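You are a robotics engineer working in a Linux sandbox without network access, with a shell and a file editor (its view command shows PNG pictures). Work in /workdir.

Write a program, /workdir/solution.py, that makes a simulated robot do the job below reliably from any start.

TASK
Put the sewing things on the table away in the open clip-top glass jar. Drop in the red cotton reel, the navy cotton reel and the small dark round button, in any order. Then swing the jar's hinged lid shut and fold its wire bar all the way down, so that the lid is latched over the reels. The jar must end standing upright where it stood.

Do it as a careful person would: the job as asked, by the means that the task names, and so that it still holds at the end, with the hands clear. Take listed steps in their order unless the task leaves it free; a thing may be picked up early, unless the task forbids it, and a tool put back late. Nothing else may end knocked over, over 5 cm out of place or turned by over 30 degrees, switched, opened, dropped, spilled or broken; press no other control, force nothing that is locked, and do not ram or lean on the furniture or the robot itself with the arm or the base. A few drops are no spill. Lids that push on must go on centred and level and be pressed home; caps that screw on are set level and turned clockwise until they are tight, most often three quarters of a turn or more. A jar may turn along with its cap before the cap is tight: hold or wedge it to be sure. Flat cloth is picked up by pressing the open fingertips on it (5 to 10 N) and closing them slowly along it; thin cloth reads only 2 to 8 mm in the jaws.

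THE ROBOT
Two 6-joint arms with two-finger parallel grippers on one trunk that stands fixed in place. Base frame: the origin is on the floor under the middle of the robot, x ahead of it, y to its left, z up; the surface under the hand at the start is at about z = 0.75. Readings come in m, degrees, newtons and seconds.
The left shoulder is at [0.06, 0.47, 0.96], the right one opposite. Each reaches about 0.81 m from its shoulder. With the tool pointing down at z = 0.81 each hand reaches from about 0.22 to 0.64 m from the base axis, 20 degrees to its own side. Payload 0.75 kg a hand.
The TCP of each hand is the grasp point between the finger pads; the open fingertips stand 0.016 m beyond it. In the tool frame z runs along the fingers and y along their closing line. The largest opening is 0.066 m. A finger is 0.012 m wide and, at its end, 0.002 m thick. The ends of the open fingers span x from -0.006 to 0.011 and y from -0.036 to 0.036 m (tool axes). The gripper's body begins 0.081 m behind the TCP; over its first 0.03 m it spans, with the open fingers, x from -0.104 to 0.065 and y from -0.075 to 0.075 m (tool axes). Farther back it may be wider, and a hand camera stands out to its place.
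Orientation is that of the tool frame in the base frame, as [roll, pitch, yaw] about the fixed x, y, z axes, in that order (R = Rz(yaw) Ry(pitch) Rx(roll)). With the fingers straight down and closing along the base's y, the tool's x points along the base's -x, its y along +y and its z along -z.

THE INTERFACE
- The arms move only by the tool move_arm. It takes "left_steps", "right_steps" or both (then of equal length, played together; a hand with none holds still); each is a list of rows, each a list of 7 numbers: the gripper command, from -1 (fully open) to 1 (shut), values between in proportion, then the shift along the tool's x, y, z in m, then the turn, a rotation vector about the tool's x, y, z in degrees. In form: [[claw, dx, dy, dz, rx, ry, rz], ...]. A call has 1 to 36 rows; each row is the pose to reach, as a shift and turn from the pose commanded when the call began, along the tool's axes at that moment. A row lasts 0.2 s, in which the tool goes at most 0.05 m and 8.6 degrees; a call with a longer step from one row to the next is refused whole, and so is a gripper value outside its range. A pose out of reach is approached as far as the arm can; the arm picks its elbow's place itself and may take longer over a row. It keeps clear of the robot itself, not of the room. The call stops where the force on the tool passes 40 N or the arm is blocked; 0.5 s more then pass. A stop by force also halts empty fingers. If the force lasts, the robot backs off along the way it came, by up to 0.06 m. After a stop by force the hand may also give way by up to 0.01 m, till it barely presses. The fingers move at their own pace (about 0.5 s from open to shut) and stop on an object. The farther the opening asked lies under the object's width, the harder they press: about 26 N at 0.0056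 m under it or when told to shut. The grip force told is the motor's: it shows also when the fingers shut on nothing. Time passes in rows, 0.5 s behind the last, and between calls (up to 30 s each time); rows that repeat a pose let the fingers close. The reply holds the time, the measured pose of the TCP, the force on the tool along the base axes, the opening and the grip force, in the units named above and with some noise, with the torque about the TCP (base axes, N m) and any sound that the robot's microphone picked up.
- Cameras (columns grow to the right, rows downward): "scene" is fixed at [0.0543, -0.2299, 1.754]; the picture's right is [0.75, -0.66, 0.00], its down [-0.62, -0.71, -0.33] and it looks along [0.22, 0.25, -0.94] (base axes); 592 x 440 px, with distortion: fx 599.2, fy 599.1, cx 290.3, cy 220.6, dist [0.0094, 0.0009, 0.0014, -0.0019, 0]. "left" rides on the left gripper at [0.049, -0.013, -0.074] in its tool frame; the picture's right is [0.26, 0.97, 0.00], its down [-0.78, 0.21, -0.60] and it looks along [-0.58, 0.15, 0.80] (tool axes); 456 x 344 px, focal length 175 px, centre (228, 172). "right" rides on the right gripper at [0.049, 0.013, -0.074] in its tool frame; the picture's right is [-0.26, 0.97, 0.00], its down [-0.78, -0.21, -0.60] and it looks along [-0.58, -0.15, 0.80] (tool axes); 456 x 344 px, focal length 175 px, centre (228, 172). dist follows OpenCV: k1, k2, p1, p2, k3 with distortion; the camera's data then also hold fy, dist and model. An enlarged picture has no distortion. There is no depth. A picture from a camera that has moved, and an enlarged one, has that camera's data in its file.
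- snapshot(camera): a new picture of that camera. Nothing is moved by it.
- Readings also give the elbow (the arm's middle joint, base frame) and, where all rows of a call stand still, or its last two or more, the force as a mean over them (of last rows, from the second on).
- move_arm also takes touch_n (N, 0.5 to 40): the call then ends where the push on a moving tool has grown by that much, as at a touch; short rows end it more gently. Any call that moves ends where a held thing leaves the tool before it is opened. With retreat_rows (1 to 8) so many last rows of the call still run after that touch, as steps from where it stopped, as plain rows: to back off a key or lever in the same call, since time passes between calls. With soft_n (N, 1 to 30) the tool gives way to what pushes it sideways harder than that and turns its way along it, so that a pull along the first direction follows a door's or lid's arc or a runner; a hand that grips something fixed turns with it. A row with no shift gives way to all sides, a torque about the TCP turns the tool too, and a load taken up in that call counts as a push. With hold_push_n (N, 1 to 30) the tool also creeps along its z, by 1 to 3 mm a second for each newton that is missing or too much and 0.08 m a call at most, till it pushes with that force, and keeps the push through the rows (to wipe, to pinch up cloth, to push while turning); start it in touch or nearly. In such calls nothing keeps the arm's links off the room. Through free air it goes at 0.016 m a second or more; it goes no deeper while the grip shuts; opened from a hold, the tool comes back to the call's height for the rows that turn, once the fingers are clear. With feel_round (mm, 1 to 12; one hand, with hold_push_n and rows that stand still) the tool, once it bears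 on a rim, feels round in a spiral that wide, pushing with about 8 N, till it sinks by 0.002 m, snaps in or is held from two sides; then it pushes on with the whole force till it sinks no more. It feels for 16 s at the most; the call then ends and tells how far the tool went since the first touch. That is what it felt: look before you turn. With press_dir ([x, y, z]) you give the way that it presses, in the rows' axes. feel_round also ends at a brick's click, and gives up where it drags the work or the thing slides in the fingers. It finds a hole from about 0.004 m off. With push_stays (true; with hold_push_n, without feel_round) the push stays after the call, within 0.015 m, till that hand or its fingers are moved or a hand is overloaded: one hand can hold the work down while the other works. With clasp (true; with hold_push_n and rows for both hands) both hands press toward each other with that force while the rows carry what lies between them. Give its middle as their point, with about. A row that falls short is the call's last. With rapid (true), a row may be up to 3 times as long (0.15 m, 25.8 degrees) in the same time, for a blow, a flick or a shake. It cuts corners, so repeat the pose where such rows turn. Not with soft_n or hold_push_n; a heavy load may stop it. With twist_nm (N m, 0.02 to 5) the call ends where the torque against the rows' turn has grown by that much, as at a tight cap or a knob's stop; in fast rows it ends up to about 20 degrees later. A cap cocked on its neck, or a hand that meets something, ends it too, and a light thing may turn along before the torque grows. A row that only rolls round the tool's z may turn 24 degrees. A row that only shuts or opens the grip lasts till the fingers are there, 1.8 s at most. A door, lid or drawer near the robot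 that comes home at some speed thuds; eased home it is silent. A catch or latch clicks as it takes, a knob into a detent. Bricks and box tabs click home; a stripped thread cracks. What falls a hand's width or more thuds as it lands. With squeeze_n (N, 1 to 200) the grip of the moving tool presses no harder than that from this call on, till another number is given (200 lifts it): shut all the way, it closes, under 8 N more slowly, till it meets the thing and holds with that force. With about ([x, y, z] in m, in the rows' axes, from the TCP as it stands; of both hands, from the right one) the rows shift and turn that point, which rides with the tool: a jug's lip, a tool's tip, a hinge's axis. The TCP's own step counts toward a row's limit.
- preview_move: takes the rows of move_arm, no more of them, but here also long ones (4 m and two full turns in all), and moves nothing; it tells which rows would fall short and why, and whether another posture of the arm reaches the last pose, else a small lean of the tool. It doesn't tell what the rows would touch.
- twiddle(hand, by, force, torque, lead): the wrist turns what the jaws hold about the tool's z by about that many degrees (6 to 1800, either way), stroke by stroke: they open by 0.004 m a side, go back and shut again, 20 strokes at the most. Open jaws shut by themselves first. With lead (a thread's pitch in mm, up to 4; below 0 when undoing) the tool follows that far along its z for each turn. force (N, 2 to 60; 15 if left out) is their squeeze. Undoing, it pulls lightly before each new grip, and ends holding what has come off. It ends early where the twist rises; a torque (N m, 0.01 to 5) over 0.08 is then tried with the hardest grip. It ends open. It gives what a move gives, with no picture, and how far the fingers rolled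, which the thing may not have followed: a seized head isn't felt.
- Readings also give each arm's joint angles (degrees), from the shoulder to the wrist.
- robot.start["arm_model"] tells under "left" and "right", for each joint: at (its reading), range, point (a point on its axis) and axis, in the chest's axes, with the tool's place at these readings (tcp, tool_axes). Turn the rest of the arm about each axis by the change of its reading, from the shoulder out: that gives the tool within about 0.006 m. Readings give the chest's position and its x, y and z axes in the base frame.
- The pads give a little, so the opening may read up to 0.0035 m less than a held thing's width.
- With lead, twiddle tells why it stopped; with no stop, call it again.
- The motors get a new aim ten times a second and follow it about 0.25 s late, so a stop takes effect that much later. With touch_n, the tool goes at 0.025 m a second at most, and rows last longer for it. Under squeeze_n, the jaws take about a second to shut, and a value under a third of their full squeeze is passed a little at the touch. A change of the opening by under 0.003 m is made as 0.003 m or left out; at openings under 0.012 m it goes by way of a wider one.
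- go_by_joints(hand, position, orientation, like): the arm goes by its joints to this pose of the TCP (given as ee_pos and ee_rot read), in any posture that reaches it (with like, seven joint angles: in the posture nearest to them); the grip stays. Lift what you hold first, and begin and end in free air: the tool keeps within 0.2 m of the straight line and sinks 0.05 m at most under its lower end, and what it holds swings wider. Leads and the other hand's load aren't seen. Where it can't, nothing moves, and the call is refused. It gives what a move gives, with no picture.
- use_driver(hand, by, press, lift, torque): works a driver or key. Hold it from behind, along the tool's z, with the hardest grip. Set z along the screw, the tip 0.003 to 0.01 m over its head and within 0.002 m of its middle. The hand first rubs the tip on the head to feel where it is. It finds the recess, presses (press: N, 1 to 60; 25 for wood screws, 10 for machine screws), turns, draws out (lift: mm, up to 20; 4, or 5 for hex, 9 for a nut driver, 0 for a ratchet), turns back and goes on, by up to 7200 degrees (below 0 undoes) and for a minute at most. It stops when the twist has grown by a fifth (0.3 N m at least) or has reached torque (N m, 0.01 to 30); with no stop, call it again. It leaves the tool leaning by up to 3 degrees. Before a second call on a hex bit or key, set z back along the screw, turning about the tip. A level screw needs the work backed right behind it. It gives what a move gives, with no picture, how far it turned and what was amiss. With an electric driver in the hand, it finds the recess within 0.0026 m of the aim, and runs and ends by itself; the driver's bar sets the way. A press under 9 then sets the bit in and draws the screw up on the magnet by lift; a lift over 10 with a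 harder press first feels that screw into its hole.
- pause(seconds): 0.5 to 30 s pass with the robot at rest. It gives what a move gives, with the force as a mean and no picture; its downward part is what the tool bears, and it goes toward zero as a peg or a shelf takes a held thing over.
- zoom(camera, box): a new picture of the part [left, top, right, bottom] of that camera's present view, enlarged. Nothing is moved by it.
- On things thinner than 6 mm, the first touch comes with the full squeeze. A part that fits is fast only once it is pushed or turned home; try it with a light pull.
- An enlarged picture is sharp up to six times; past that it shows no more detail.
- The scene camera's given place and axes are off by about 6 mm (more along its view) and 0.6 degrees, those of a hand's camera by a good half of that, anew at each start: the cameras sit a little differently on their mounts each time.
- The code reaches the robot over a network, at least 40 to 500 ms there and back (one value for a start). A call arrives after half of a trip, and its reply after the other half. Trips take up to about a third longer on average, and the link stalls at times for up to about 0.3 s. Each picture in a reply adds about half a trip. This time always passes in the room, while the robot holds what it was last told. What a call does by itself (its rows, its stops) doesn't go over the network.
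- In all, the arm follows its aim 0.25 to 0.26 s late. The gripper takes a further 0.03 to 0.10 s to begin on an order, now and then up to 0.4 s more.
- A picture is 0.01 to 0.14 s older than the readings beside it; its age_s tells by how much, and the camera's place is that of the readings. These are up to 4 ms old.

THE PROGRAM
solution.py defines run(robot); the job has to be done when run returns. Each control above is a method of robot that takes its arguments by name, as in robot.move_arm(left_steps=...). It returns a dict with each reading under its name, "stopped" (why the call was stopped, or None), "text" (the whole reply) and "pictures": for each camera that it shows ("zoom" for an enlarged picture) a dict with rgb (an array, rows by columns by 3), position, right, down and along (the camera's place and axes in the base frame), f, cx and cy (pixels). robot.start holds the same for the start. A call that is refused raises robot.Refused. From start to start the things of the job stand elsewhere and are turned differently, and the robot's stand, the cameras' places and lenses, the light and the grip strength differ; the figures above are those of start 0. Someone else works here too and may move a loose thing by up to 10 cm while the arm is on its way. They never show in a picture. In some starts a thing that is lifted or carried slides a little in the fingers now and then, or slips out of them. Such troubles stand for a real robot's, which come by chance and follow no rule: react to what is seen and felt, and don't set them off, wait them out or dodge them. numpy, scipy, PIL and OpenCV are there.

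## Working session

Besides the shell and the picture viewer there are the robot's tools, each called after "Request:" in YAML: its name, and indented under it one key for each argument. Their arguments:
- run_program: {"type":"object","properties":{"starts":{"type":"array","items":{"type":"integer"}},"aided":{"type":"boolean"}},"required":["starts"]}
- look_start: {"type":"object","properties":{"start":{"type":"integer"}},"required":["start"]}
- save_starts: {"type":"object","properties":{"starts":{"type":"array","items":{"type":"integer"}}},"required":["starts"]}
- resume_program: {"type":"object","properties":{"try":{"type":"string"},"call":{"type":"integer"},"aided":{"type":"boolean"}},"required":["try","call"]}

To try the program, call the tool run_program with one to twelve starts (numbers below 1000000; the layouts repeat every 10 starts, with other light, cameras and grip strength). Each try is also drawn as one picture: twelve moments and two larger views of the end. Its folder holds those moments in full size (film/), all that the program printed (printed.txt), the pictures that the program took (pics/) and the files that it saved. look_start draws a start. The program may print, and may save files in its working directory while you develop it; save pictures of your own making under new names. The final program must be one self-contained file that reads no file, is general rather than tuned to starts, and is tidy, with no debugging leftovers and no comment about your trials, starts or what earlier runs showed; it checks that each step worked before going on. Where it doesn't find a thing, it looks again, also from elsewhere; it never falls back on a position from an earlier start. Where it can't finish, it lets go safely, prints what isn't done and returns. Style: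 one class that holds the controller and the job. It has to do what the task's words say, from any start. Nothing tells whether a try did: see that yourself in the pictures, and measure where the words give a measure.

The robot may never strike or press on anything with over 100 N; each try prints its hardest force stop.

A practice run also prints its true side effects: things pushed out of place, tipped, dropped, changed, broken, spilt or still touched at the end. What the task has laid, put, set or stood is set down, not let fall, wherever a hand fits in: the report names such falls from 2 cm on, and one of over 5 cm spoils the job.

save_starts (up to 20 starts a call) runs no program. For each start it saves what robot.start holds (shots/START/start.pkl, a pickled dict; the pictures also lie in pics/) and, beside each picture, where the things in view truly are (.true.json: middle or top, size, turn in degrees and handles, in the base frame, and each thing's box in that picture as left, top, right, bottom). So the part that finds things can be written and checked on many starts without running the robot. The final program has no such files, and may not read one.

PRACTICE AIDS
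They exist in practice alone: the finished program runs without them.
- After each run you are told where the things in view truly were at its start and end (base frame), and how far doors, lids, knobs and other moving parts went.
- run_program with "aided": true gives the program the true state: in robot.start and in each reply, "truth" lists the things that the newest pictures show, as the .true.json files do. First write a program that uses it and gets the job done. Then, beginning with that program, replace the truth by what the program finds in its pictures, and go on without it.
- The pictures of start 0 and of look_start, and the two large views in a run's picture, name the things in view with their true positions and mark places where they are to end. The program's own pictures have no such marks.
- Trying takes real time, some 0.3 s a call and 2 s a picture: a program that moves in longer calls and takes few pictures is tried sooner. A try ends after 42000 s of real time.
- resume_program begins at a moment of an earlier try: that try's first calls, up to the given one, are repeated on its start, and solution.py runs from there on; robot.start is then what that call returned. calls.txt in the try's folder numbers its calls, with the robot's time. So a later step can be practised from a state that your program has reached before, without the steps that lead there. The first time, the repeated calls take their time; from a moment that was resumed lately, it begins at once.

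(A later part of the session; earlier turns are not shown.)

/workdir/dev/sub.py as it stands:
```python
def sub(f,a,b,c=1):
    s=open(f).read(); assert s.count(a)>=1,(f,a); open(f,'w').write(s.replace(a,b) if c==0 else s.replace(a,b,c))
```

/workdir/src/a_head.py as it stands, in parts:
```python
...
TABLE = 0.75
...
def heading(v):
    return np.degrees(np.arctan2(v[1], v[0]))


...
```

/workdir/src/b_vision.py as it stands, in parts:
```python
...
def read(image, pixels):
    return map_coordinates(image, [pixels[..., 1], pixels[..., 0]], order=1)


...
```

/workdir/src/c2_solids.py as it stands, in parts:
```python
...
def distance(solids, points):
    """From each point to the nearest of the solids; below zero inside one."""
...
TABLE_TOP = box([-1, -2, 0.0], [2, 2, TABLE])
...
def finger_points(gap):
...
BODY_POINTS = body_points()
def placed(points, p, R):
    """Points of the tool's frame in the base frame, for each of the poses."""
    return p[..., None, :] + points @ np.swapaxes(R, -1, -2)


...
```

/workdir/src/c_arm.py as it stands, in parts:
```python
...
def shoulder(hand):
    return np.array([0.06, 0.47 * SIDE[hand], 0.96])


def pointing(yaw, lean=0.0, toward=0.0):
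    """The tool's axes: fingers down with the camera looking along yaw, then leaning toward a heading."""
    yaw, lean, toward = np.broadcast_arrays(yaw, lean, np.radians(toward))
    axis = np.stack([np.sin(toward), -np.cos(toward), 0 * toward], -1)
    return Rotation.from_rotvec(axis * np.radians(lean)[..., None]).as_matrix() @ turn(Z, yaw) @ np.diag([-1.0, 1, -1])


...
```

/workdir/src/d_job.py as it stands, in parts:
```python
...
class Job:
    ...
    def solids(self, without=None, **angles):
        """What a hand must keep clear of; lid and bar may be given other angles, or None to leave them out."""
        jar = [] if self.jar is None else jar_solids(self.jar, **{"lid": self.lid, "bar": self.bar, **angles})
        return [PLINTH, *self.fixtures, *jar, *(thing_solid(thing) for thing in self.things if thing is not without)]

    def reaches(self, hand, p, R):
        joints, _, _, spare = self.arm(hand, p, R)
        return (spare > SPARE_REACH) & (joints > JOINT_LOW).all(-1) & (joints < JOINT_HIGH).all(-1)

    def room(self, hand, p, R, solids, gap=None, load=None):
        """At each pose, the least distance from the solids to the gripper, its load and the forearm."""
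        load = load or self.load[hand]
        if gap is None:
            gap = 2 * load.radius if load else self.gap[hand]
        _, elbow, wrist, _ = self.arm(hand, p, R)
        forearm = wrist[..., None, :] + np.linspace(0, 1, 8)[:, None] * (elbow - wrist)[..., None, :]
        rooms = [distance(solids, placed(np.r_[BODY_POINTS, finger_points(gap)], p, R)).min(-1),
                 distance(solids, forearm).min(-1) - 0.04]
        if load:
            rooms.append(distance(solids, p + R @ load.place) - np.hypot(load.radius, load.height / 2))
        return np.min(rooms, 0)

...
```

```bash
cd /workdir && cat src/e_job.py
```

```text
    # ------------------------------------------------------------ looking

    def zoom(self, box):
        view = make_view(self.call("zoom", camera="scene", box=box)["pictures"]["zoom"])
        return changed(view, p=view.p + self.scene_shift)

    def zoom_on(self, place, half):
        """An enlarged scene picture of what lies within so far of a place."""
        size = self.scene.rgb.shape[1::-1]
        reach = np.array([4 / 3, 1]) * half * self.scene.f / np.linalg.norm(place - self.scene.p)
        middle = np.clip(project(self.scene, place - self.scene_shift), reach, size - reach)
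        return self.zoom([int(v) for v in (*(middle - reach), *(middle + reach))])

    def hand_view(self, hand, picture):
        """A hand camera's picture as a view in the tool's frame; the open fingers in it tell how the camera sits."""
        p, R = self.reading(hand)
        shot = make_view(picture)
        shot = changed(shot, p=R.T @ (shot.p - p), R=R.T @ shot.R)
        gap = self.state[f"{hand}_finger_gap"]
        if gap > WIDEST - 0.001 and len(self.finger_shots[hand]) < 5:
            self.finger_shots[hand].append(shot)
            error, fit = mount_error(self.finger_shots[hand])
            if fit > 0.4:
                self.mount[hand] = error
        return without_fingers(changed(shot, p=shot.p + self.mount[hand]), gap)

    def look(self, hand):
        """A view from the hand's camera; where it shows enough cloth, the hand's true pose is learnt from it."""
        shot = self.hand_view(hand, self.call("snapshot", camera=hand)["pictures"][hand])
        p, R = self.pose(hand)
        view = changed(shot, p=p + R @ shot.p, R=R @ shot.R)
        located = locate(self.cloth, view)
        if located is None or np.linalg.norm(located.p - view.p) > 0.05 or angle_between(located.R, view.R) > 14:
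            return view
        R = located.R @ shot.R.T
        self.learn(hand, located.p - R @ shot.p, R)
        return located

    def learn(self, hand, p, R):
        """Weigh a true pose of the hand against what was known of its arm's errors."""
        known = self.errors[hand]
        trust = np.linalg.cholesky(np.linalg.inv(self.doubt[hand] + np.diag(ERROR_DRIFT ** 2))).T

        def miss(errors):
            at, axes = self.pose(hand, errors)
            return np.r_[(at - p) / 0.0004, Rotation.from_matrix(R.T @ axes).as_rotvec() / 0.004, trust @ (errors - known)]

        fit = least_squares(miss, known, x_scale=ERROR_DRIFT)
        self.errors[hand], self.doubt[hand] = fit.x, np.linalg.inv(fit.jac.T @ fit.jac)

    def map_table(self):
        """Draw the table as the scene camera sees it, and find what stands on it besides the things of the job."""
        self.cloth = levelled([self.zoom(box) for box in QUARTERS])
        colourful = np.linalg.norm(lab(self.cloth.rgb)[..., 1:] - 128, axis=2) > 22
        self.pattern = np.minimum(1.5 * cv2.blur(colourful.astype(np.float32), (41, 41)), 1)
        self.fixtures = find_mill(self.cloth) + find_dish(self.cloth) + find_green_things(self.cloth)

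    def jar_guesses(self):
        """Where the jar may be: where it was, then by the map, then by the hands' cameras."""
        if self.jar is not None:
            yield self.jar
        yield find_jar(self.cloth, self.lid, self.bar)
        for hand in HANDS:
            self.travel(hand, (np.array([0.33, 0.2 * SIDE[hand], 1.08]), pointing(-70 * SIDE[hand])))
            guess = find_jar(levelled([self.look(hand)]), self.lid, self.bar)
            self.park(hand)
            yield guess

    def measure_jar(self, rise=0.0):
        """Measure the jar's place and the angles of its lid and bar in an enlarged scene picture."""
        for guess in self.jar_guesses():
            if guess is not None:
                view = self.zoom_on(from_jar(guess, RIM * Z), 0.115)
                found = fit_jar_state(view, guess, self.lid, self.bar, rise)
                if found:
                    self.jar, self.lid, self.bar = found
                    self.jar_view = view
                    return
        raise RuntimeError("the jar isn't found")

    def sightings(self, top):
        """The things that a levelled view shows lying free on the table, the likeliest first."""
        screens = [PLINTH, *self.fixtures, cylinder(*from_jar(self.jar, [TABLE * Z, (TABLE + 0.05) * Z]), JAR_RADIUS)]
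        found = [thing for thing in find_things(top) if sight_room(screens, top.p, thing.place) > 0.002]
        return sorted((thing for thing in found if self.misses_at(thing) < 4), key=lambda thing: 0.1 * self.misses_at(thing) - thing.score)

    def misses_at(self, thing):
        return sum(np.linalg.norm(place - thing.place) < 0.008 for place in self.misses)

    def note(self, sightings):
        """Add these to the things known, as far as there are such things still to be found."""
        for thing in sightings:
            if (sum(other.kind == thing.kind for other in self.things) < self.outside.count(thing.kind)
                    and all(np.linalg.norm(other.place - thing.place) > 0.02 for other in self.things)):
                self.things.append(thing)

    def survey(self):
        """Put the hands aside, and correct the scene camera's height by the jar's known size."""
        for hand in HANDS:
            self.move(hand, [rest_pose(hand)])
            self.hand_view(hand, self.call("snapshot", camera=hand)["pictures"][hand])
        self.map_table()
        self.measure_jar(rise=0.02)
        ray = from_jar(self.jar, RIM * Z) - self.scene.p
        self.scene_shift = -ray * self.jar[2] / ray[2]
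        self.jar[:3] += self.scene_shift

    def review(self):
        """With the hands out of the way, see how everything stands, and whether what fell is in the jar."""
        for hand in HANDS:
            self.park(hand)
        before = self.jar_view
        self.map_table()
        self.measure_jar()
        seen = self.sightings(self.cloth)
        if self.fallen:
            kind, place = self.fallen.kind, self.fallen.place
            over_mouth = np.linalg.norm(place[:2] - self.jar[:2]) < MOUTH_RADIUS
            off_table = sum(thing.kind == kind for thing in seen) < self.outside.count(kind)
            if sum([over_mouth, off_table, floor_changed(self.jar, before, self.jar_view)]) >= 2:
                self.outside.remove(kind)
            self.fallen = None
        self.things = []
        self.note(seen)

    def search(self):
        """Look round with the hands' cameras, first where the scene camera can't see, till another thing shows."""
        places = lattice(np.arange(0.20, 0.72, 0.02), np.arange(-0.44, 0.45, 0.02), [TABLE + 0.01])
        places = places[distance(self.solids(), places) > 0.008]
        weights = np.where(sight_room(self.solids(), self.cloth.p, places) < 0.015, 20.0, 1.0)
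        weights *= np.exp(-np.linalg.norm(places[:, :2] - self.jar[:2], axis=1) / 0.15)
        known = len(self.things)
        for _ in range(10):
            hand, pose, sees = self.plan_look(places, weights)
            if hand is None or len(self.things) > known:
                return
            self.grip(hand, WIDEST)
            self.travel(hand, pose)
            self.note(self.sightings(levelled([self.look(hand)], slant=1.8)))
            weights[sees] *= 0.1

    # ------------------------------------------------------------ the job

    def fetch(self):
        """Take hold of the thing that is easiest to put away."""
        plan = self.best_grasp()
        if plan is None and len(self.things) < len(self.outside):
            self.search()
            plan = self.best_grasp()
        if plan is None:
            raise RuntimeError("nothing that is still outside is found within reach")
        try:
            self.pick(plan)
        except RuntimeError:
            self.misses.append(plan.thing.place)
            raise

    def best_grasp(self):
        plans = []
        for thing, hand in product(self.things, HANDS):
            plan = self.plan_grasp(hand, thing)
            if plan:
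                load = changed(thing, place=plan.R.T @ (thing.place - plan.places[-1]))
                drop = self.plan_drop(hand, load)
                plans.append(changed(plan, thing=thing, cost=plan.cost + (drop.cost if drop else 30) + 5 * self.misses_at(thing)))
        return min(plans, key=lambda plan: plan.cost, default=None)

    def pick(self, plan):
        """Go down to a thing, looking at it again on the way; grip it and lift it."""
        hand, thing, R = plan.hand, plan.thing, plan.R
        places, first_seen = plan.places, thing.place
        self.grip(hand, WIDEST if self.room(hand, places[0], R, self.solids(), WIDEST) > TRAVEL_ROOM else opening_for(thing))
        self.travel(hand, (places[0], R))
        for here, there in ((0, 1), (1, 3), (3, 4)):
            seen = spot(self.look(hand), thing)
            if seen and np.linalg.norm(seen.place - first_seen) < 0.012:
                thing.place, places = seen.place, plan.places + seen.place - first_seen
            elif not self.misses_at(thing):
                raise RuntimeError(f"the {thing.kind} isn't where it was seen")
            self.grip(hand, opening_for(thing))
            self.settle(hand, (places[here], R), 0.003)
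            self.creep(hand, (places[there] + 0.004 * (thing.kind == "button") * Z, R))
        if thing.kind == "button":
            self.press(hand, -Z, 0.014)
        gap = self.grip(hand, 0.0)
        if abs(gap - 2 * thing.radius) > 0.009:
            self.grip(hand, opening_for(thing))
            raise RuntimeError(f"the fingers missed the {thing.kind}")
        p, R = self.pose(hand)
        self.things = [other for other in self.things if other is not thing]
        self.load[hand] = changed(thing, place=R.T @ (thing.place - p), level=thing.place[2], taken_with=R)
        self.creep(hand, (p + 0.01 * Z, R))
        self.creep(hand, (places[0], R), step=0.035)

    def let_go(self, hand):
        """Note that the load has left the hand, here."""
        p, R = self.pose(hand)
        self.fallen, self.load[hand] = changed(self.load[hand], place=p + R @ self.load[hand].place), None

    def check_load(self, hand):
        if self.state[f"{hand}_finger_gap"] < 0.003:
            raise RuntimeError(f"the {self.load[hand].kind} has slipped out of the fingers")

    def deliver(self, hand):
        """Carry the load into the jar's mouth and let it go; if this hand can't get there, leave it to the other."""
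        self.check_load(hand)
        plan = self.plan_drop(hand, self.load[hand])
        if plan is None:
            return self.set_down(hand)
        self.travel(hand, (plan.places[0], plan.R))
        for k in (2, 4):
            self.check_jar(self.look(hand))
            self.creep(hand, (plan.places[k], plan.R))
        self.check_load(hand)
        self.let_go(hand)
        self.grip(hand, self.state[f"{hand}_finger_gap"] + 0.012)
        self.creep(hand, (plan.places[0], plan.R), step=0.03)

    def check_jar(self, view):
        pass

    def set_down(self, hand):
        load = self.load[hand]
        plan = self.plan_set_down(hand, load)
        if plan is None:
            raise RuntimeError(f"no free place for the {load.kind}")
        self.travel(hand, (plan.places[0], plan.R))
        for height in (0.03, 0.008):
            self.look(hand)
            self.creep(hand, (plan.places[-1] + height * Z, plan.R))
        self.press(hand, -Z, 0.024)
        self.grip(hand, opening_for(load))
        self.load[hand] = None
        self.things.append(changed(load, place=plan.places[-1] + plan.R @ load.place))
        self.creep(hand, (plan.places[0], plan.R))

    def line_up(self, plans, part):
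        """Bring the shut fingertips to the second place of the best plan, and return that plan."""
        plan = min(filter(None, plans), key=lambda plan: plan.cost, default=None)
        if plan is None:
            raise RuntimeError(f"no hand can get at the {part}")
        self.grip(plan.hand, 0.0)
        self.travel(plan.hand, (plan.places[0], plan.R))
        self.check_jar(self.look(plan.hand))
        self.settle(plan.hand, (plan.places[0], plan.R), 0.003)
        self.creep(plan.hand, (plan.places[1], plan.R))
        self.look(plan.hand)
        return plan

    def shut_lid(self):
        plan = self.line_up((self.plan_lid(hand, radius) for hand, radius in product(HANDS, (0.075, 0.088))), "lid")
        hand, R = plan.hand, plan.R
        for place in plan.places[2:-2]:
            self.creep(hand, (place, R))
        self.look(hand)
        for place in plan.places[-2:]:
            self.creep(hand, (place, R), step=0.008)
        self.press(hand, -Z, 0.014)
        self.lid = 0.0

    def fold_bar(self):
        plan = self.line_up(map(self.plan_bar, HANDS), "wire bar")
        hand, R = plan.hand, plan.R
        self.settle(hand, (plan.places[1], R), 0.002)
        self.clicked = False
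        inward = turn(Z, self.jar[3]) @ -X
        for place in [*plan.places[2:], *(plan.places[-1] + depth * inward for depth in np.arange(0.0015, 0.011, 0.0015))]:
            if not self.clicked:
                self.creep(hand, (place, R), step=0.008)
        self.bar = 0.0

    def left_to_do(self):
        return ([f"put the {kind} into the jar" for kind in self.outside] + ["shut the lid"] * (self.lid > 0)
                + ["fold the wire bar home"] * (self.bar > 0 or not self.clicked))

    def step(self):
        """Do the next thing that the state of the job calls for; False once there is none."""
        for hand in HANDS:
            if self.load[hand] and self.state[f"{hand}_finger_gap"] < 0.003:
                self.let_go(hand)
            if self.load[hand]:
                self.deliver(hand)
                return True
        if self.jar is None:
            self.survey()
        self.review()
        if self.outside:
            self.fetch()
        elif self.lid > 0:
            self.shut_lid()
        elif self.left_to_do():
            self.fold_bar()
        else:
            return False
        return True

    def run(self):
        for hand in HANDS:
            self.hand_view(hand, self.state["pictures"][hand])
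        setbacks = 0
        for _ in range(40):
            try:
                if setbacks > 10 or not self.step():
                    break
            except (RuntimeError, self.robot.Refused) as setback:
                print(f"Setback: {setback}.")
                setbacks += 1
        if self.left_to_do():
            self.stand_down()
            print("Not done: " + "; ".join(self.left_to_do()) + ".")

    def stand_down(self):
        """Put down what is held, and take the hands away."""
        for hand in HANDS:
            try:
                if self.load[hand]:
                    self.set_down(hand)
                self.park(hand)
            except (RuntimeError, self.robot.Refused) as setback:
                print(f"Setback: {setback}.")


def run(robot):
    Job(robot).run()
```

```bash
cd /workdir && cat dev/trace.py dev/e5.py dev/build.sh dev/summ.sh dev/rejob.py dev/load.py dev/sub.py; grep -n '!!!!!' -A8 runs/015_start33/log.txt | head -40; tail -30 runs/015_start33/log.txt; cat runs/015_start33/printed.txt | tail
```

```text
import time
np.set_printoptions(precision=4, suppress=True, linewidth=220)
LOG = open('log.txt', 'w')
def log(*a): print(*a, file=LOG, flush=True)
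def describe(R):
    z=R[:,2]; return f"[lean {np.degrees(np.arccos(np.clip(-z[2],-1,1))):.0f} to {heading(z):.0f} yaw {heading(-R[:,0]):.0f}]"
_fit_jar_state, _mount_error, _spot, _floor_changed, _fit_jar = fit_jar_state, mount_error, spot, floor_changed, fit_jar
JV = []
def fit_jar(view, fields, guess, *a):
    r = _fit_jar(view, fields, guess, *a); log('   fit_jar', r[0], 'd', ((r[0]-guess)*[1e3,1e3,1e3,1]).round(1), f'support {r[1]:.2f}'); return r
def fit_jar_state(view, guess, *a):
    r = _fit_jar_state(view, guess, *a); log('   JAR', r); JV.append((view, guess, a, r, dict(JOB.truth))); return r
def mount_error(*a):
    r = _mount_error(*a); log('   mount', (r[0]*1000).round(1), round(r[1],2)); return r
def spot(view, thing):
    r = _spot(view, thing); log('   spot', thing.kind, r and (r.place, ((r.place-thing.place)*1000).round(1), round(r.score, 2))); return r
def floor_changed(*a):
    r = _floor_changed(*a); log('   floor_changed', r); return r
class Traced(Job):
    def __init__(s, robot):
        super().__init__(robot); s.truth = {}; s.n = 0; s.notet(robot.start); s.last=''
    def notet(s, rep):
        for t in rep.get('truth') or []: s.truth[t['name']] = t
    def tr(s):
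        T = s.truth
        if 'empty preserving jar' not in T: return ''
        j = T['empty preserving jar']
        parts = [f"lid {T['empty preserving jar lid']['now']}", f"bar {T['empty preserving jar clip']['now']}", f"jar {j['centre']} {j['yaw']-90} tilt {j['tilt']}"]
        parts += [f"{n[:3]}{T[n]['centre']}/{T[n].get('tilt','')}" for n in ('red cotton reel','navy cotton reel','coat button','sponge','hand coffee mill') if n in T]
        new = ' '.join(p for p in parts if p not in s.last).replace(', ',','); s.last = parts; return new
    def call(s, control, **a):
        rep = super().call(control, **a); s.n += 1; s.notet(rep); s.rep = rep
        if control=='move_arm': s.raw.append((a,{k:v for k,v in rep.items() if k not in ('pictures','truth')}))
        return rep
    def extra(s):
        return ' '.join(f'{k.upper()}:{s.rep[k]}' for k in ('heard','stopped') if s.rep.get(k))
    def move(s, hand, way, *a, **k):
        try: return super().move(hand, way, *a, **k)
        finally:
            p, R = s.pose(hand)
            log(f"#{s.n} t{s.state['time_s']:.0f} mv {hand[0]}{len(way)}", way[-1][0], 'err', ((p-way[-1][0])*1000).round(1), round(angle_between(R, way[-1][1]), 1), 'F', round(np.linalg.norm(s.state[hand+'_ft_force'])), 'gap', s.state[hand+'_finger_gap'], s.tr(), s.extra())
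    def grip(s, hand, gap):
        n = s.n; r = super().grip(hand, gap)
        if n != s.n: log(f'#{s.n} grip', hand, round(gap,4), '->', r, s.state[hand+'_gripper_force'], s.tr(), s.extra())
        return r
    def look(s, hand):
        p, R = s.pose(hand); old = s.errors[hand]; v = super().look(hand); q, Q = s.pose(hand)
        log(f'#{s.n} LOOK', hand, 'FAILED' if old is s.errors[hand] else '', 'change', ((q-p)*1000).round(1), round(angle_between(R, Q), 1), 'errors', (s.errors[hand]*([1]*6+[1e3]*3)).round(1), s.tr())
        s.views.append((s.n, hand, v, s.pose(hand), s.jar, s.lid, s.bar, dict(s.truth))); return v
    views = []; raw = []; maps = []
    def sightings(s, top):
        r = super().sightings(top); log('SEEN', [(t.kind, t.place[:2], round(t.score, 2), *([round(heading(t.axis))] if t.axis[2]<.5 else [])) for t in r], len(s.fixtures), s.outside, s.tr())
        if top is s.cloth: s.maps.append((s.n, changed(top, rgb=cv2.imencode('.jpg', top.rgb, [1, 97])[1], seen=None), dict(s.truth), s.jar))
        return r
    def follow_route(s, hand, goal):
        log('TRAVEL', hand, goal[0], describe(goal[1])); return super().follow_route(hand, goal)
    def line_up(s, plans, part):
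        r = super().line_up(plans, part); log('PUSH', part, r.hand, round(r.cost,1), describe(turn(Z,-s.jar[3])@r.R)); return r
def _step(name):
    def f(s, *a, **k):
        log('=====', name, f'#{s.n}', *[x for x in a if isinstance(x, str)], *[f'{x.hand} {x.thing.kind} cost {x.cost:.1f}' for x in a if hasattr(x, 'thing')])
        try: return getattr(Job, name)(s, *a, **k)
        except RuntimeError as e:
            log('!!!!!', name, e); raise
    setattr(Traced, name, f)
for _n in ('survey', 'pick', 'deliver', 'set_down', 'shut_lid', 'fold_bar', 'search', 'review', 'stand_down'):
    if hasattr(Job, _n): _step(_n)
def run(robot):
    import pickle
    global JOB
    JOB = job = globals().get('Experiment', Traced)(robot)
    try: job.run()
    except Exception as e:
        import traceback; log('!!!!! CRASH', traceback.format_exc()); print('CRASH', repr(e), traceback.extract_tb(e.__traceback__)[-1][1:3])
    finally:
        job.last = ''; log('END', job.n, 'calls', job.tr())
        pickle.dump(dict(cloth=job.cloth, views=job.views, raw=job.raw, jv=JV, maps=job.maps), open('views.pkl', 'wb'))


class Experiment(Traced):
    def shot(s, tag):
        for h in HANDS: s.park(h)
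        v = s.zoom_on(from_jar(s.jar, RIM * Z), 0.115); log('SHOT', tag, s.tr()); JV.append((v, s.jar, (tag,), None, dict(s.truth)))
    def run(s):
        rng = np.random.default_rng(int(abs(s.state['left_ee_pos'][0]) * 1e4))
        for h in HANDS: s.hand_view(h, s.state["pictures"][h])
        s.survey(); s.review()
        for h in HANDS:
            s.travel(h, overview_pose(h)); s.look(h)
        done = 0
        for _ in range(5):
            try:
                s.review(); s.things = [t for t in s.things if t.kind == 'reel']
                plan = s.best_grasp()
                if plan is None or done == 2: break
                s.pick(plan); h = plan.hand
                for _ in range(200):
                    p = np.array([rng.uniform(.28, .5), rng.uniform(-.2, .3), TABLE + .06]); R = pointing(rng.uniform(0, 360), 45, heading(p - shoulder(h)))
                    if s.reaches(h, p, R) and s.room(h, p, R, s.solids()) > .04: break
                s.travel(h, (p, R)); s.grip(h, WIDEST); s.load[h] = None; done += 1
                s.creep(h, (p + .04 * Z, R)); s.look(h)
                name = min(('red cotton reel', 'navy cotton reel'), key=lambda n: np.linalg.norm(s.truth[n]['centre'] - p))
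                at = np.array(s.truth[name]['centre']); s.things = [make_thing('reel', at, 1)]
                for k in range(2):
                    g = s.plan_grasp(h, s.things[0])
                    if g:
                        R = turn(Z, 70 * k) @ g.R; q = at + (0.09, 0.05)[k] * -R[:, 2]
                        if s.reaches(h, q, R) and s.room(h, q, R, s.solids()) > .015:
                            s.grip(h, .048); s.travel(h, (q, R)); s.look(h)
            except RuntimeError as e: log('!!!!!', e)
        s.review()
        try:
            for stop in (rng.uniform(55, 100), rng.uniform(20, 50), rng.uniform(3, 14)):
                if s.lid < stop + 3: continue
                plan = s.line_up((s.plan_lid(h, r) for h, r in product(HANDS, (0.075, 0.088))), "lid")
                n = len(plan.places) - 2; angles = np.linspace(s.lid, 0, n)
                for a in [*angles[angles > stop], stop]:
                    s.creep(plan.hand, (np.array([np.interp(-a, -angles, c) for c in plan.places[2:].T]), plan.R))
                s.lid = max(float(s.truth['empty preserving jar lid']['now']), 0.); s.shot('lid')
            if s.lid > 0.5: s.shut_lid()
            s.lid = 0.; s.shot('shut')
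            for stop in (rng.uniform(65, 95), 42):
                plan = s.line_up(map(s.plan_bar, HANDS), "bar")
                n = len(plan.places) - 2; angles = np.linspace(s.bar, 0, n)
                for a in [*angles[angles > stop], stop]:
                    s.creep(plan.hand, (np.array([np.interp(-a, -angles, c) for c in plan.places[2:].T]), plan.R), step=.008)
                s.bar = float(s.truth['empty preserving jar clip']['now']); s.shot('bar')
            s.fold_bar(); s.shot('latched')
        except RuntimeError as e: log('!!!!!', e)
#!/bin/sh
cd /workdir; cat src/a_head.py src/b_vision.py src/b2_things.py src/b3_hand.py src/c_arm.py src/c2_solids.py src/b4_fixtures.py src/d_job.py src/e_job.py "$@" > solution.py
#!/bin/sh
# short digest of traced runs
for d in "$@"; do echo "== $d: $(tail -1 $d/log.txt | cut -c1-230)"; grep -E '!!!!!|FAILED|STOPPED|tilt [2-9]|tilt [0-9][0-9]' $d/log.txt | sed -e 's/err .* F/F/' | cut -c1-200 | head -${N:-12}; done
def rejob(run, n=None):
    """a Job in the state of the last map before call n of a traced run"""
    d=pickle.load(open(f'/workdir/runs/{run}/views.pkl','rb'))
    j=Job(SimpleNamespace(start=pickle.load(open('/workdir/shots/0/start.pkl','rb'))))
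    m=[m for m in d['maps'] if n is None or m[0]<=n][-1]
    rgb=cv2.imdecode(m[1].rgb,1); j.cloth=changed(m[1],rgb=rgb,seen=rgb.max(2)>4); j.jar=m[3]
    colourful = np.linalg.norm(lab(j.cloth.rgb)[..., 1:] - 128, axis=2) > 22
    j.pattern = np.minimum(1.5 * cv2.blur(colourful.astype(np.float32), (41, 41)), 1)
    j.fixtures = find_mill(j.cloth) + find_dish(j.cloth) + find_green_things(j.cloth)
    j.note(j.sightings(j.cloth))
    return j,d
import pickle,time,glob,json
exec(''.join(open(f'/workdir/src/{f}.py').read() for f in ('a_head','b_vision','b2_things','b3_hand','c_arm','c2_solids','b4_fixtures','d_job','e_job')))
np.set_printoptions(precision=3, suppress=True, linewidth=200)
def sub(f,a,b,c=1):
    s=open(f).read(); assert s.count(a)>=1,(f,a); open(f,'w').write(s.replace(a,b) if c==0 else s.replace(a,b,c))
57:!!!!! no clear way for the left hand
58-===== review #46
59-TRAVEL left [0.3  0.45 1.1 ] [lean 0 to 0 yaw -45]
60-#48 t62 mv l17 [0.3  0.45 1.1 ] err [ 1.5 -0.8  1.1] 0.3 F 13 gap 0.0227 red[0.291,0.448,1.089]/0 
61-   fit_jar [  0.42    -0.0027   0.     345.8242] d [ 0. -0.  0. -0.] support 0.55
62-   JAR (array([  0.42  ,  -0.0027,   0.    , 345.8242]), 115.0, 110.0)
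63-SEEN [('reel', array([ 0.5981, -0.199 ]), 0.74)] 6 ['reel', 'reel', 'button'] red[0.29,0.449,1.088]/0
64-===== pick #53 right reel cost 5.3
65-TRAVEL right [ 0.5718 -0.192   0.8518] [lean 16 to -15 yaw 165]
--
87:!!!!! no clear way for the right hand
88-===== review #70
89-TRAVEL right [ 0.3  -0.45  1.1 ] [lean 0 to 0 yaw 45]
90-#72 t96 mv r22 [ 0.3  -0.45  1.1 ] err [-0.4  0.2  2.3] 0.7 F 14 gap 0.0227 red[0.288,0.45,1.088]/0 nav[0.29,-0.452,1.094]/16 
91-   fit_jar [  0.4199  -0.0027   0.     345.8247] d [-0. -0.  0.  0.] support 0.55
92-   JAR (array([  0.4199,  -0.0027,   0.    , 345.8247]), 115.0, 110.0)
93-SEEN [] 6 ['reel', 'reel', 'button'] 
94-===== review #77
95-   fit_jar [  0.42    -0.0027   0.     345.8275] d [ 0. -0.  0.  0.] support 0.55
--
98:!!!!! no hand can get at the lid
99-END 82 calls lid 115.0 bar 110.0 jar [0.41,-0.008,0.82] -14.0 tilt 0 red[0.288,0.45,1.088]/0 nav[0.289,-0.452,1.094]/16 coa[0.272,-0.028,0.752]/0 spo[0.53,0.3,0.766]/ han[0.7,0.1,0.833]/0
#57 grip right 0.048 -> 0.0481 0.1  
#58 t74 mv r1 [ 0.5768 -0.1931  0.8382] err [-1.1 -0.9 -0.6] 0.6 F 23 gap 0.0481 red[0.289,0.449,1.087]/0 
#59 t75 mv r1 [ 0.5796 -0.1941  0.8249] err [ 0.3 -0.5  0.1] 0.4 F 23 gap 0.0481  
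#60 LOOK right  change [ 0.1 -0.1  0.1] 0.1 errors [ 0.9  0.3 -0.5 -3.8 -1.   1.6  3.7  8.2  1.3] 
   spot reel (array([ 0.5988, -0.1988,  0.767 ]), array([0.4, 0.3, 0. ]), 0.38)
#61 t78 mv r1 [ 0.5835 -0.1953  0.8122] err [ 0.1  0.2 -0.2] 0.5 F 24 gap 0.0481 red[0.288,0.449,1.087]/0 
#62 t78 mv r1 [ 0.587  -0.196   0.7993] err [-0.4  1.   1.4] 0.3 F 17 gap 0.0481  
#63 t80 mv r1 [ 0.5906 -0.1966  0.7864] err [-1.  -0.5 -0.8] 0.2 F 24 gap 0.0481  
#64 LOOK right  change [ 0.2 -0.   0.1] 0.0 errors [ 0.9  0.3 -0.5 -3.9 -1.   1.6  3.8  8.2  1.3] 
   spot reel (array([ 0.5987, -0.1996,  0.767 ]), array([-0.1, -0.8,  0. ]), 0.35)
#65 t82 mv r1 [ 0.5937 -0.1983  0.7749] err [ 0.6 -0.6 -0.6] 0.2 F 24 gap 0.0481 red[0.288,0.449,1.088]/0 
#66 grip right 0.0 -> 0.0227 32.7  
#67 t84 mv r1 [ 0.5951 -0.1987  0.7836] err [-0.5 -0.6 -2.7] 0.3 F 8 gap 0.0227 nav[0.586,-0.204,0.774]/0 
#68 t86 mv r1 [ 0.5872 -0.1971  0.8045] err [0.1 1.5 0.4] 0.3 F 25 gap 0.0227 nav[0.579,-0.2,0.798]/0 
#69 t87 mv r1 [ 0.5798 -0.1948  0.8282] err [-0.2  0.4  0.7] 0.4 F 27 gap 0.0227 nav[0.571,-0.199,0.822]/0 
#70 t89 mv r1 [ 0.5724 -0.1925  0.8518] err [0.4 0.1 0.6] 0.4 F 26 gap 0.0227 nav[0.564,-0.197,0.845]/0 
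TRAVEL right [0.4528 0.2514 0.81  ] [lean 45 to 61 yaw -18]
!!!!! no clear way for the right hand
===== review #70
TRAVEL right [ 0.3  -0.45  1.1 ] [lean 0 to 0 yaw 45]
#72 t96 mv r22 [ 0.3  -0.45  1.1 ] err [-0.4  0.2  2.3] 0.7 F 14 gap 0.0227 red[0.288,0.45,1.088]/0 nav[0.29,-0.452,1.094]/16 
   fit_jar [  0.4199  -0.0027   0.     345.8247] d [-0. -0.  0.  0.] support 0.55
   JAR (array([  0.4199,  -0.0027,   0.    , 345.8247]), 115.0, 110.0)
SEEN [] 6 ['reel', 'reel', 'button'] 
===== review #77
   fit_jar [  0.42    -0.0027   0.     345.8275] d [ 0. -0.  0.  0.] support 0.55
   JAR (array([  0.42  ,  -0.0027,   0.    , 345.8275]), 115.0, 110.0)
SEEN [] 6 ['reel', 'reel', 'button'] nav[0.289,-0.452,1.094]/16
!!!!! no hand can get at the lid
END 82 calls lid 115.0 bar 110.0 jar [0.41,-0.008,0.82] -14.0 tilt 0 red[0.288,0.45,1.088]/0 nav[0.289,-0.452,1.094]/16 coa[0.272,-0.028,0.752]/0 spo[0.53,0.3,0.766]/ han[0.7,0.1,0.833]/0
```

```bash
cd /workdir
python3 - <<'E'
exec(open('dev/sub.py').read())
sub('src/d_job.py','''        rooms = [distance(solids, placed(np.r_[BODY_POINTS, finger_points(gap)], p, R)).min(-1),
                 distance(solids, forearm).min(-1) - 0.04]''','''        rooms = [distance([*solids, TABLE_TOP], placed(BODY_POINTS, p, R)).min(-1),
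                 distance(solids, placed(finger_points(gap), p, R)).min(-1), distance(solids, forearm).min(-1) - 0.04]''')
sub('dev/e5.py','''p = np.array([rng.uniform(.28, .5), rng.uniform(-.2, .3), TABLE + .06]); R = pointing(rng.uniform(0, 360), 45, heading(p - shoulder(h)))
                    if s.reaches(h, p, R) and s.room(h, p, R, s.solids()) > .04: break''','''p = np.array([rng.uniform(.28, .55), rng.uniform(-.25, .25), TABLE + .07]); R = pointing(rng.uniform(0, 360), 55, heading(p - shoulder(h)))
                    if s.reaches(h, p, R) and s.room(h, p, R, [*s.solids(), TABLE_TOP]) > .035: break''')
sub('dev/e5.py','range(200)','range(2000)')
E
dev/build.sh dev/trace.py dev/e5.py
```

```text
(no output)
```

Request:
run_program:
  starts: [30,31,32,34,35]
  aided: true

```text
start 30: the program ran to its end; ended at 411 s after 264 calls; force stops 3, the hardest at 40 N; side effects: none; picture: runs/016_start30/film.png
truly, at the start (base frame, m): red cotton reel middle [0.404, 0.036, 0.767], turned 158.0 degrees; empty preserving jar middle [0.277, -0.022, 0.82], turned -139.0 degrees; navy cotton reel middle [0.412, -0.271, 0.767], turned -37.0 degrees; coat button middle [0.356, -0.221, 0.752], turned -113.0 degrees; empty preserving jar lid middle [0.328, -0.082, 0.932], turned to 115.0 degrees (shut 0.0, open 115.0); empty preserving jar clip middle [0.231, 0.032, 0.888], turned to 110.0 degrees (shut 0.0, open 110.0); coffee mill crank middle [0.6, 0.107, 0.944], turned to -0.0 degrees (shut 0.0, open 360.0); sponge middle [0.43, 0.25, 0.766]; hand coffee mill middle [0.6, 0.05, 0.833], turned 0.0 degrees; coffee mill drawer middle [0.6, 0.025, 0.792], turned 0.0 degrees
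truly, at the end (base frame, m): red cotton reel middle [0.473, -0.169, 0.767], turned -82.0 degrees; empty preserving jar middle [0.279, -0.024, 0.82], turned -144.0 degrees; navy cotton reel middle [0.52, -0.076, 0.764], turned -113.0 degrees; coat button middle [0.356, -0.221, 0.752], turned -113.0 degrees; empty preserving jar lid middle [0.279, -0.024, 0.899], turned to -0.0 degrees (shut 0.0, open 115.0); empty preserving jar clip middle [0.247, 0.019, 0.858], turned to 0.2 degrees (shut 0.0, open 110.0); sponge middle [0.43, 0.25, 0.766]
truly, parts that move: empty preserving jar lid turns from 0 (shut) to 115 (open) degrees: 115 at the start, -0 to 115 on the way, -0 at the end; empty preserving jar clip turns from 0 (shut) to 110 (open) degrees: 110 at the start, 0.2 to 110 on the way, 0.2 at the end; coffee mill crank turns from 0 (shut) to 360 (open) degrees: -0 at the start, -0 to -0 on the way, -0 at the end; nutcracker lever turns from 0 (shut) to 85 (open) degrees: 85 at the start, 85 to 85 on the way, 85 at the end; torch crank turns from 0 (shut) to 360 (open) degrees: 0 at the start, 0 to 0 on the way, 0 at the end

start 31: the program ran to its end; ended at 160 s after 115 calls; force stops 2, the hardest at 44 N; side effects: empty preserving jar was pushed out of place; red cotton reel is still touched; navy cotton reel is still touched; picture: runs/016_start31/film.png
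truly, at the start (base frame, m): red cotton reel middle [0.451, 0.134, 0.767], turned 7.0 degrees; empty preserving jar middle [0.362, 0.001, 0.82], turned 36.0 degrees; navy cotton reel middle [0.441, -0.121, 0.767], turned -107.0 degrees; coat button middle [0.256, -0.166, 0.752], turned -126.0 degrees; empty preserving jar lid middle [0.316, 0.065, 0.932], turned to 115.0 degrees (shut 0.0, open 115.0); empty preserving jar clip middle [0.404, -0.056, 0.888], turned to 110.0 degrees (shut 0.0, open 110.0); coffee mill crank middle [0.65, 0.157, 0.944], turned to -0.0 degrees (shut 0.0, open 360.0); sponge middle [0.48, 0.3, 0.766]
truly, at the end (base frame, m): red cotton reel middle [0.294, 0.448, 1.094], turned -9.0 degrees; empty preserving jar middle [0.278, 0.105, 0.82], turned 2.0 degrees; navy cotton reel middle [0.29, -0.455, 1.094], turned -137.0 degrees; coat button middle [0.256, -0.166, 0.752], turned -126.0 degrees; empty preserving jar lid middle [0.276, 0.184, 0.932], turned to 115.0 degrees (shut 0.0, open 115.0); empty preserving jar clip middle [0.28, 0.035, 0.868], turned to 53.7 degrees (shut 0.0, open 110.0); sponge middle [0.48, 0.3, 0.766]
truly, parts that move: empty preserving jar lid turns from 0 (shut) to 115 (open) degrees: 115 at the start, 115 to 115 on the way, 115 at the end; empty preserving jar clip turns from 0 (shut) to 110 (open) degrees: 110 at the start, 53.7 to 110 on the way, 53.7 at the end; coffee mill crank turns from 0 (shut) to 360 (open) degrees: -0 at the start, -0 to -0 on the way, -0 at the end; nutcracker lever turns from 0 (shut) to 85 (open) degrees: 85 at the start, 85 to 85 on the way, 85 at the end

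start 32: the program ran to its end; ended at 415 s after 253 calls; force stops 0; side effects: none; picture: runs/016_start32/film.png
truly, at the start (base frame, m): red cotton reel middle [0.375, 0.072, 0.767], turned 37.0 degrees; empty preserving jar middle [0.41, -0.04, 0.82], turned 126.0 degrees; navy cotton reel middle [0.233, -0.171, 0.767], turned 139.0 degrees; coat button middle [0.41, -0.166, 0.752], turned 159.0 degrees; empty preserving jar lid middle [0.346, -0.087, 0.932], turned to 115.0 degrees (shut 0.0, open 115.0); empty preserving jar clip middle [0.467, 0.002, 0.888], turned to 110.0 degrees (shut 0.0, open 110.0); coffee mill crank middle [0.6, 0.107, 0.944], turned to -0.0 degrees (shut 0.0, open 360.0); sponge middle [0.43, 0.25, 0.766]; coffee mill drawer middle [0.6, 0.025, 0.792], turned 0.0 degrees; hand coffee mill middle [0.6, 0.05, 0.833], turned 0.0 degrees
truly, at the end (base frame, m): red cotton reel middle [0.384, 0.024, 0.767], turned 150.0 degrees; empty preserving jar middle [0.408, -0.046, 0.82], turned 133.0 degrees; navy cotton reel middle [0.429, 0.134, 0.764], turned -27.0 degrees; coat button middle [0.41, -0.166, 0.752], turned 159.0 degrees; empty preserving jar lid middle [0.408, -0.046, 0.899], turned to -0.0 degrees (shut 0.0, open 115.0); empty preserving jar clip middle [0.447, -0.009, 0.858], turned to 0.2 degrees (shut 0.0, open 110.0); sponge middle [0.43, 0.25, 0.766]
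truly, parts that move: empty preserving jar lid turns from 0 (shut) to 115 (open) degrees: 115 at the start, -0 to 115 on the way, -0 at the end; empty preserving jar clip turns from 0 (shut) to 110 (open) degrees: 110 at the start, 0.2 to 110 on the way, 0.2 at the end; coffee mill crank turns from 0 (shut) to 360 (open) degrees: -0 at the start, -0 to -0 on the way, -0 at the end; nutcracker lever turns from 0 (shut) to 85 (open) degrees: 85 at the start, 85 to 85 on the way, 85 at the end

start 34: the program ran to its end; ended at 468 s after 274 calls; force stops 0; side effects: none; picture: runs/016_start34/film.png
truly, at the start (base frame, m): red cotton reel middle [0.213, 0.151, 0.767], turned 43.0 degrees; empty preserving jar middle [0.374, -0.011, 0.82], turned 54.0 degrees; navy cotton reel middle [0.409, -0.224, 0.767], turned 48.0 degrees; coat button middle [0.242, 0.067, 0.752], turned 150.0 degrees; empty preserving jar lid middle [0.31, 0.035, 0.932], turned to 115.0 degrees (shut 0.0, open 115.0); empty preserving jar clip middle [0.431, -0.052, 0.888], turned to 110.0 degrees (shut 0.0, open 110.0); coffee mill crank middle [0.6, 0.157, 0.944], turned to -0.0 degrees (shut 0.0, open 360.0); sponge middle [0.43, 0.3, 0.766]; hand coffee mill middle [0.6, 0.1, 0.833], turned 0.0 degrees
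truly, at the end (base frame, m): red cotton reel middle [0.437, 0.23, 0.767], turned -87.0 degrees; empty preserving jar middle [0.363, -0.002, 0.82], turned 55.0 degrees; navy cotton reel middle [0.306, -0.257, 0.764], turned -4.0 degrees; coat button middle [0.242, 0.067, 0.752], turned 150.0 degrees; empty preserving jar lid middle [0.363, -0.002, 0.899], turned to -0.0 degrees (shut 0.0, open 115.0); empty preserving jar clip middle [0.409, -0.034, 0.859], turned to 6.8 degrees (shut 0.0, open 110.0); sponge middle [0.43, 0.3, 0.766]
truly, parts that move: empty preserving jar lid turns from 0 (shut) to 115 (open) degrees: 115 at the start, -0 to 115 on the way, -0 at the end; empty preserving jar clip turns from 0 (shut) to 110 (open) degrees: 110 at the start, 6.6 to 110 on the way, 6.8 at the end; coffee mill crank turns from 0 (shut) to 360 (open) degrees: -0 at the start, -0 to -0 on the way, -0 at the end; nutcracker lever turns from 0 (shut) to 85 (open) degrees: 85 at the start, 85 to 85 on the way, 85 at the end

start 35: the program ran to its end; ended at 332 s after 239 calls; force stops 0; side effects: none; picture: runs/016_start35/film.png
truly, at the start (base frame, m): red cotton reel middle [0.295, 0.155, 0.767], turned -57.0 degrees; empty preserving jar middle [0.416, 0.146, 0.82], turned 7.0 degrees; navy cotton reel middle [0.295, -0.146, 0.767], turned -115.0 degrees; coat button middle [0.279, 0.046, 0.752], turned -102.0 degrees; empty preserving jar lid middle [0.406, 0.224, 0.932], turned to 115.0 degrees (shut 0.0, open 115.0); empty preserving jar clip middle [0.425, 0.076, 0.888], turned to 110.0 degrees (shut 0.0, open 110.0); coffee mill crank middle [0.6, 0.157, 0.944], turned to -0.0 degrees (shut 0.0, open 360.0); sponge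 middle [0.43, 0.3, 0.766]; walnut middle [0.578, 0.312, 0.769], turned -120.0 degrees; walnut middle [0.6, 0.275, 0.769], turned 0.0 degrees; hand coffee mill middle [0.6, 0.1, 0.833], turned 0.0 degrees
truly, at the end (base frame, m): red cotton reel middle [0.45, -0.203, 0.764], turned 112.0 degrees; empty preserving jar middle [0.416, 0.15, 0.82], turned 10.0 degrees; navy cotton reel middle [0.321, -0.232, 0.764], turned 79.0 degrees; coat button middle [0.279, 0.046, 0.752], turned -102.0 degrees; empty preserving jar lid middle [0.416, 0.15, 0.899], turned to -0.0 degrees (shut 0.0, open 115.0); empty preserving jar clip middle [0.425, 0.097, 0.858], turned to -0.0 degrees (shut 0.0, open 110.0); sponge middle [0.43, 0.3, 0.766]; coffee mill crank middle [0.6, 0.157, 0.944], turned to -0.0 degrees (shut 0.0, open 360.0); walnut middle [0.578, 0.312, 0.769], turned -120.0 degrees
truly, parts that move: empty preserving jar lid turns from 0 (shut) to 115 (open) degrees: 115 at the start, -0 to 115 on the way, -0 at the end; empty preserving jar clip turns from 0 (shut) to 110 (open) degrees: 110 at the start, -0 to 110 on the way, -0 at the end; coffee mill crank turns from 0 (shut) to 360 (open) degrees: -0 at the start, -0 to -0 on the way, -0 at the end; nutcracker lever turns from 0 (shut) to 85 (open) degrees: 85 at the start, 85 to 85 on the way, 85 at the end
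```

```bash
cd /workdir && dev/summ.sh runs/016*; grep -n -B14 -m1 '!!!!!' runs/016_start31/log.txt | cut -c1-250
```

```text
== runs/016_start30: END 264 calls lid -0.0 bar 0.2 jar [0.279,-0.024,0.82] -234.0 tilt 0 red[0.473,-0.169,0.767]/0 nav[0.52,-0.076,0.764]/90 coa[0.356,-0.221,0.752]/0 spo[0.43,0.25,0.766]/ han[0.6,0.05,0.833]/0
#105 t169 mv l1 [ 0.443  -0.1836  0.869 ] F 37 gap 0.0655  STOPPED:stopped in row 3 (left hand): the force on the tool passed its limit at 40 N (the readings are from after the stop); the commanded po
!!!!! review the left arm was stopped: stopped in row 3 (left hand): the force on the tool passed its limit at 40 N (the readings are from after the stop); the commanded pose is now the measured one
!!!!! the left arm was stopped: stopped in row 3 (left hand): the force on the tool passed its limit at 40 N (the readings are from after the stop); the commanded pose is now the measured one
#106 t170 mv l1 [ 0.44   -0.1801  0.88  ] F 36 gap 0.0655 jar [0.277,-0.027,0.82] -237.0 tilt 0 STOPPED:stopped in row 3 (left hand): the force on the tool passed its limit at 40 N (the readings are f
!!!!! review the left arm was stopped: stopped in row 3 (left hand): the force on the tool passed its limit at 40 N (the readings are from after the stop); the commanded pose is now the measured one
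!!!!! the left arm was stopped: stopped in row 3 (left hand): the force on the tool passed its limit at 40 N (the readings are from after the stop); the commanded pose is now the measured one
#107 t172 mv l1 [ 0.4361 -0.1736  0.871 ] F 35 gap 0.0655 jar [0.277,-0.027,0.82] -238.0 tilt 0 STOPPED:stopped in row 3 (left hand): the force on the tool passed its limit at 40 N (the readings are f
!!!!! review the left arm was stopped: stopped in row 3 (left hand): the force on the tool passed its limit at 40 N (the readings are from after the stop); the commanded pose is now the measured one
!!!!! the left arm was stopped: stopped in row 3 (left hand): the force on the tool passed its limit at 40 N (the readings are from after the stop); the commanded pose is now the measured one
#109 t174 mv l1 [ 0.4329 -0.168   0.8775] F 37 gap 0.0655 jar [0.272,-0.02,0.825] -236.0 tilt 7 
#110 t175 mv l1 [ 0.4295 -0.1624  0.8909] F 33 gap 0.0655 bar 109.9 jar [0.269,-0.016,0.827] -235.0 tilt 10 
#111 t176 mv l1 [ 0.4261 -0.1567  0.9044] F 31 gap 0.0655 lid 114.9 jar [0.267,-0.013,0.828] -233.0 tilt 13 
== runs/016_start31: END 115 calls lid 115.0 bar 53.7 jar [0.278,0.105,0.82] -88.0 tilt 0 red[0.294,0.448,1.094]/9 nav[0.29,-0.455,1.094]/8 coa[0.256,-0.166,0.752]/0 spo[0.48,0.3,0.766]/ han[0.65,0.1,0.833]/0
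#17 LOOK left FAILED change [0. 0. 0.] 0.0 errors [0. 0. 0. 0. 0. 0. 0. 0. 0.] 
#21 LOOK right FAILED change [0. 0. 0.] 0.0 errors [0. 0. 0. 0. 0. 0. 0. 0. 0.] 
#50 t66 mv r33 [0.3589 0.2015 0.82  ] F 7 gap 0.0232 jar [0.312,0.082,0.82] -63.0 tilt 0 nav[0.413,0.178,0.893]/54 STOPPED:stopped in row 15 (right hand): the force on the tool passed its limit at 40 
!!!!! the right arm was stopped: stopped in row 15 (right hand): the force on the tool passed its limit at 40 N (the readings are from after the stop); the commanded pose is now the measured one
!!!!! pick the reel isn't where it was seen
!!!!! the reel isn't where it was seen
#98 t141 mv l1 [ 0.3384 -0.0287  0.82  ] F 4 gap 0.0226 bar 54.1 jar [0.278,0.105,0.82] -88.0 tilt 0 red[0.357,-0.048,0.86]/55 nav[0.29,-0.455,1.094]/8 STOPPED:stopped in row 3 (left hand): the force 
!!!!! the left arm was stopped: stopped in row 3 (left hand): the force on the tool passed its limit at 44 N (the readings are from after the stop); the commanded pose is now the measured one
!!!!! no hand can get at the lid
== runs/016_start32: END 253 calls lid -0.0 bar 0.2 jar [0.408,-0.046,0.82] 43.0 tilt 0 red[0.384,0.024,0.767]/0 nav[0.429,0.134,0.764]/90 coa[0.41,-0.166,0.752]/0 spo[0.43,0.25,0.766]/ han[0.6,0.05,0.833]/0
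#178 LOOK right FAILED change [0. 0. 0.] 0.0 errors [ 0.1  0.4 -0.3  0.6  0.6 -3.6 13.2  1.3  2.1] 
#179 LOOK right FAILED change [0. 0. 0.] 0.0 errors [ 0.1  0.4 -0.3  0.6  0.6 -3.6 13.2  1.3  2.1] 
== runs/016_start34: END 274 calls lid -0.0 bar 6.8 jar [0.363,-0.002,0.82] -35.0 tilt 0 red[0.437,0.23,0.767]/0 nav[0.306,-0.257,0.764]/90 coa[0.242,0.067,0.752]/0 spo[0.43,0.3,0.766]/ han[0.6,0.1,0.833]/0
#17 LOOK left FAILED change [0. 0. 0.] 0.0 errors [0. 0. 0. 0. 0. 0. 0. 0. 0.] 
#21 LOOK right FAILED change [0. 0. 0.] 0.0 errors [0. 0. 0. 0. 0. 0. 0. 0. 0.] 
#262 t450 mv r1 [ 0.4224 -0.0629  0.8553] F 21 gap 0.0 bar 6.6 jar [0.368,-0.005,0.821] -35.0 tilt 2 
== runs/016_start35: END 239 calls lid -0.0 bar -0.0 jar [0.416,0.15,0.82] -80.0 tilt 0 red[0.45,-0.203,0.764]/90 nav[0.321,-0.232,0.764]/90 coa[0.279,0.046,0.752]/0 spo[0.43,0.3,0.766]/ han[0.6,0.1,0.833]/0
47-#38 t46 mv r1 [ 0.444  -0.1212  0.8155] err [-0.1 -0.4 -0. ] 0.2 F 6 gap 0.0481  
48-#39 t47 mv r1 [ 0.4442 -0.1198  0.8019] err [-1.3  0.  -0.4] 0.1 F 9 gap 0.0481  
49-#40 t48 mv r1 [ 0.4445 -0.1183  0.7882] err [-2.1 -0.4 -2. ] 0.5 F 17 gap 0.0481  
50-#41 LOOK right  change [-0.1  0.  -0.5] 0.0 errors [ 0.5 -0.3 -0.   1.5 -3.3 -1.5 -5.7 -4.5 -0.3] 
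51-   spot reel (array([ 0.4441, -0.1191,  0.767 ]), array([-0.5, -0.9,  0. ]), 0.39)
52-#42 t50 mv r1 [ 0.444  -0.1192  0.7882] err [-0.7  0.4 -1.9] 0.2 F 11 gap 0.0481  
53-#43 t51 mv r1 [ 0.4445 -0.1176  0.7763] err [ 0.5 -0.6  3.4] 0.2 F 17 gap 0.0481  
54-#44 grip right 0.0 -> 0.0232 32.0 nav[0.444,-0.121,0.767]/0 
55-#45 t53 mv r1 [ 0.4462 -0.1174  0.7899] err [-0.5 -0.1 -1.8] 0.4 F 9 gap 0.0232 nav[0.443,-0.122,0.776]/0 
56-#46 t55 mv r1 [ 0.4437 -0.1229  0.8218] err [ 1.2 -0.2  0. ] 0.2 F 21 gap 0.0232 nav[0.443,-0.127,0.81]/0 
57-#47 t56 mv r1 [ 0.4416 -0.1284  0.8555] err [-1.  -1.5 -1.1] 0.4 F 9 gap 0.0232 nav[0.439,-0.134,0.842]/0 
58-TRAVEL right [0.3589 0.2015 0.82  ] [lean 55 to 66 yaw -27]
59-#48 t59 mv r6 [ 0.4406 -0.1299  0.9844] err [ 2.1 -0.   0.5] 0.5 F 9 gap 0.0232 nav[0.441,-0.134,0.973]/0 
60-#50 t66 mv r33 [0.3589 0.2015 0.82  ] err [ 49.6 -28.3  80.9] 15.8 F 7 gap 0.0232 jar [0.312,0.082,0.82] -63.0 tilt 0 nav[0.413,0.178,0.893]/54 STOPPED:stopped in row 15 (right hand): the force on the tool passed its limit at 40 N (the readings ar
61:!!!!! the right arm was stopped: stopped in row 15 (right hand): the force on the tool passed its limit at 40 N (the readings are from after the stop); the commanded pose is now the measured one
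```

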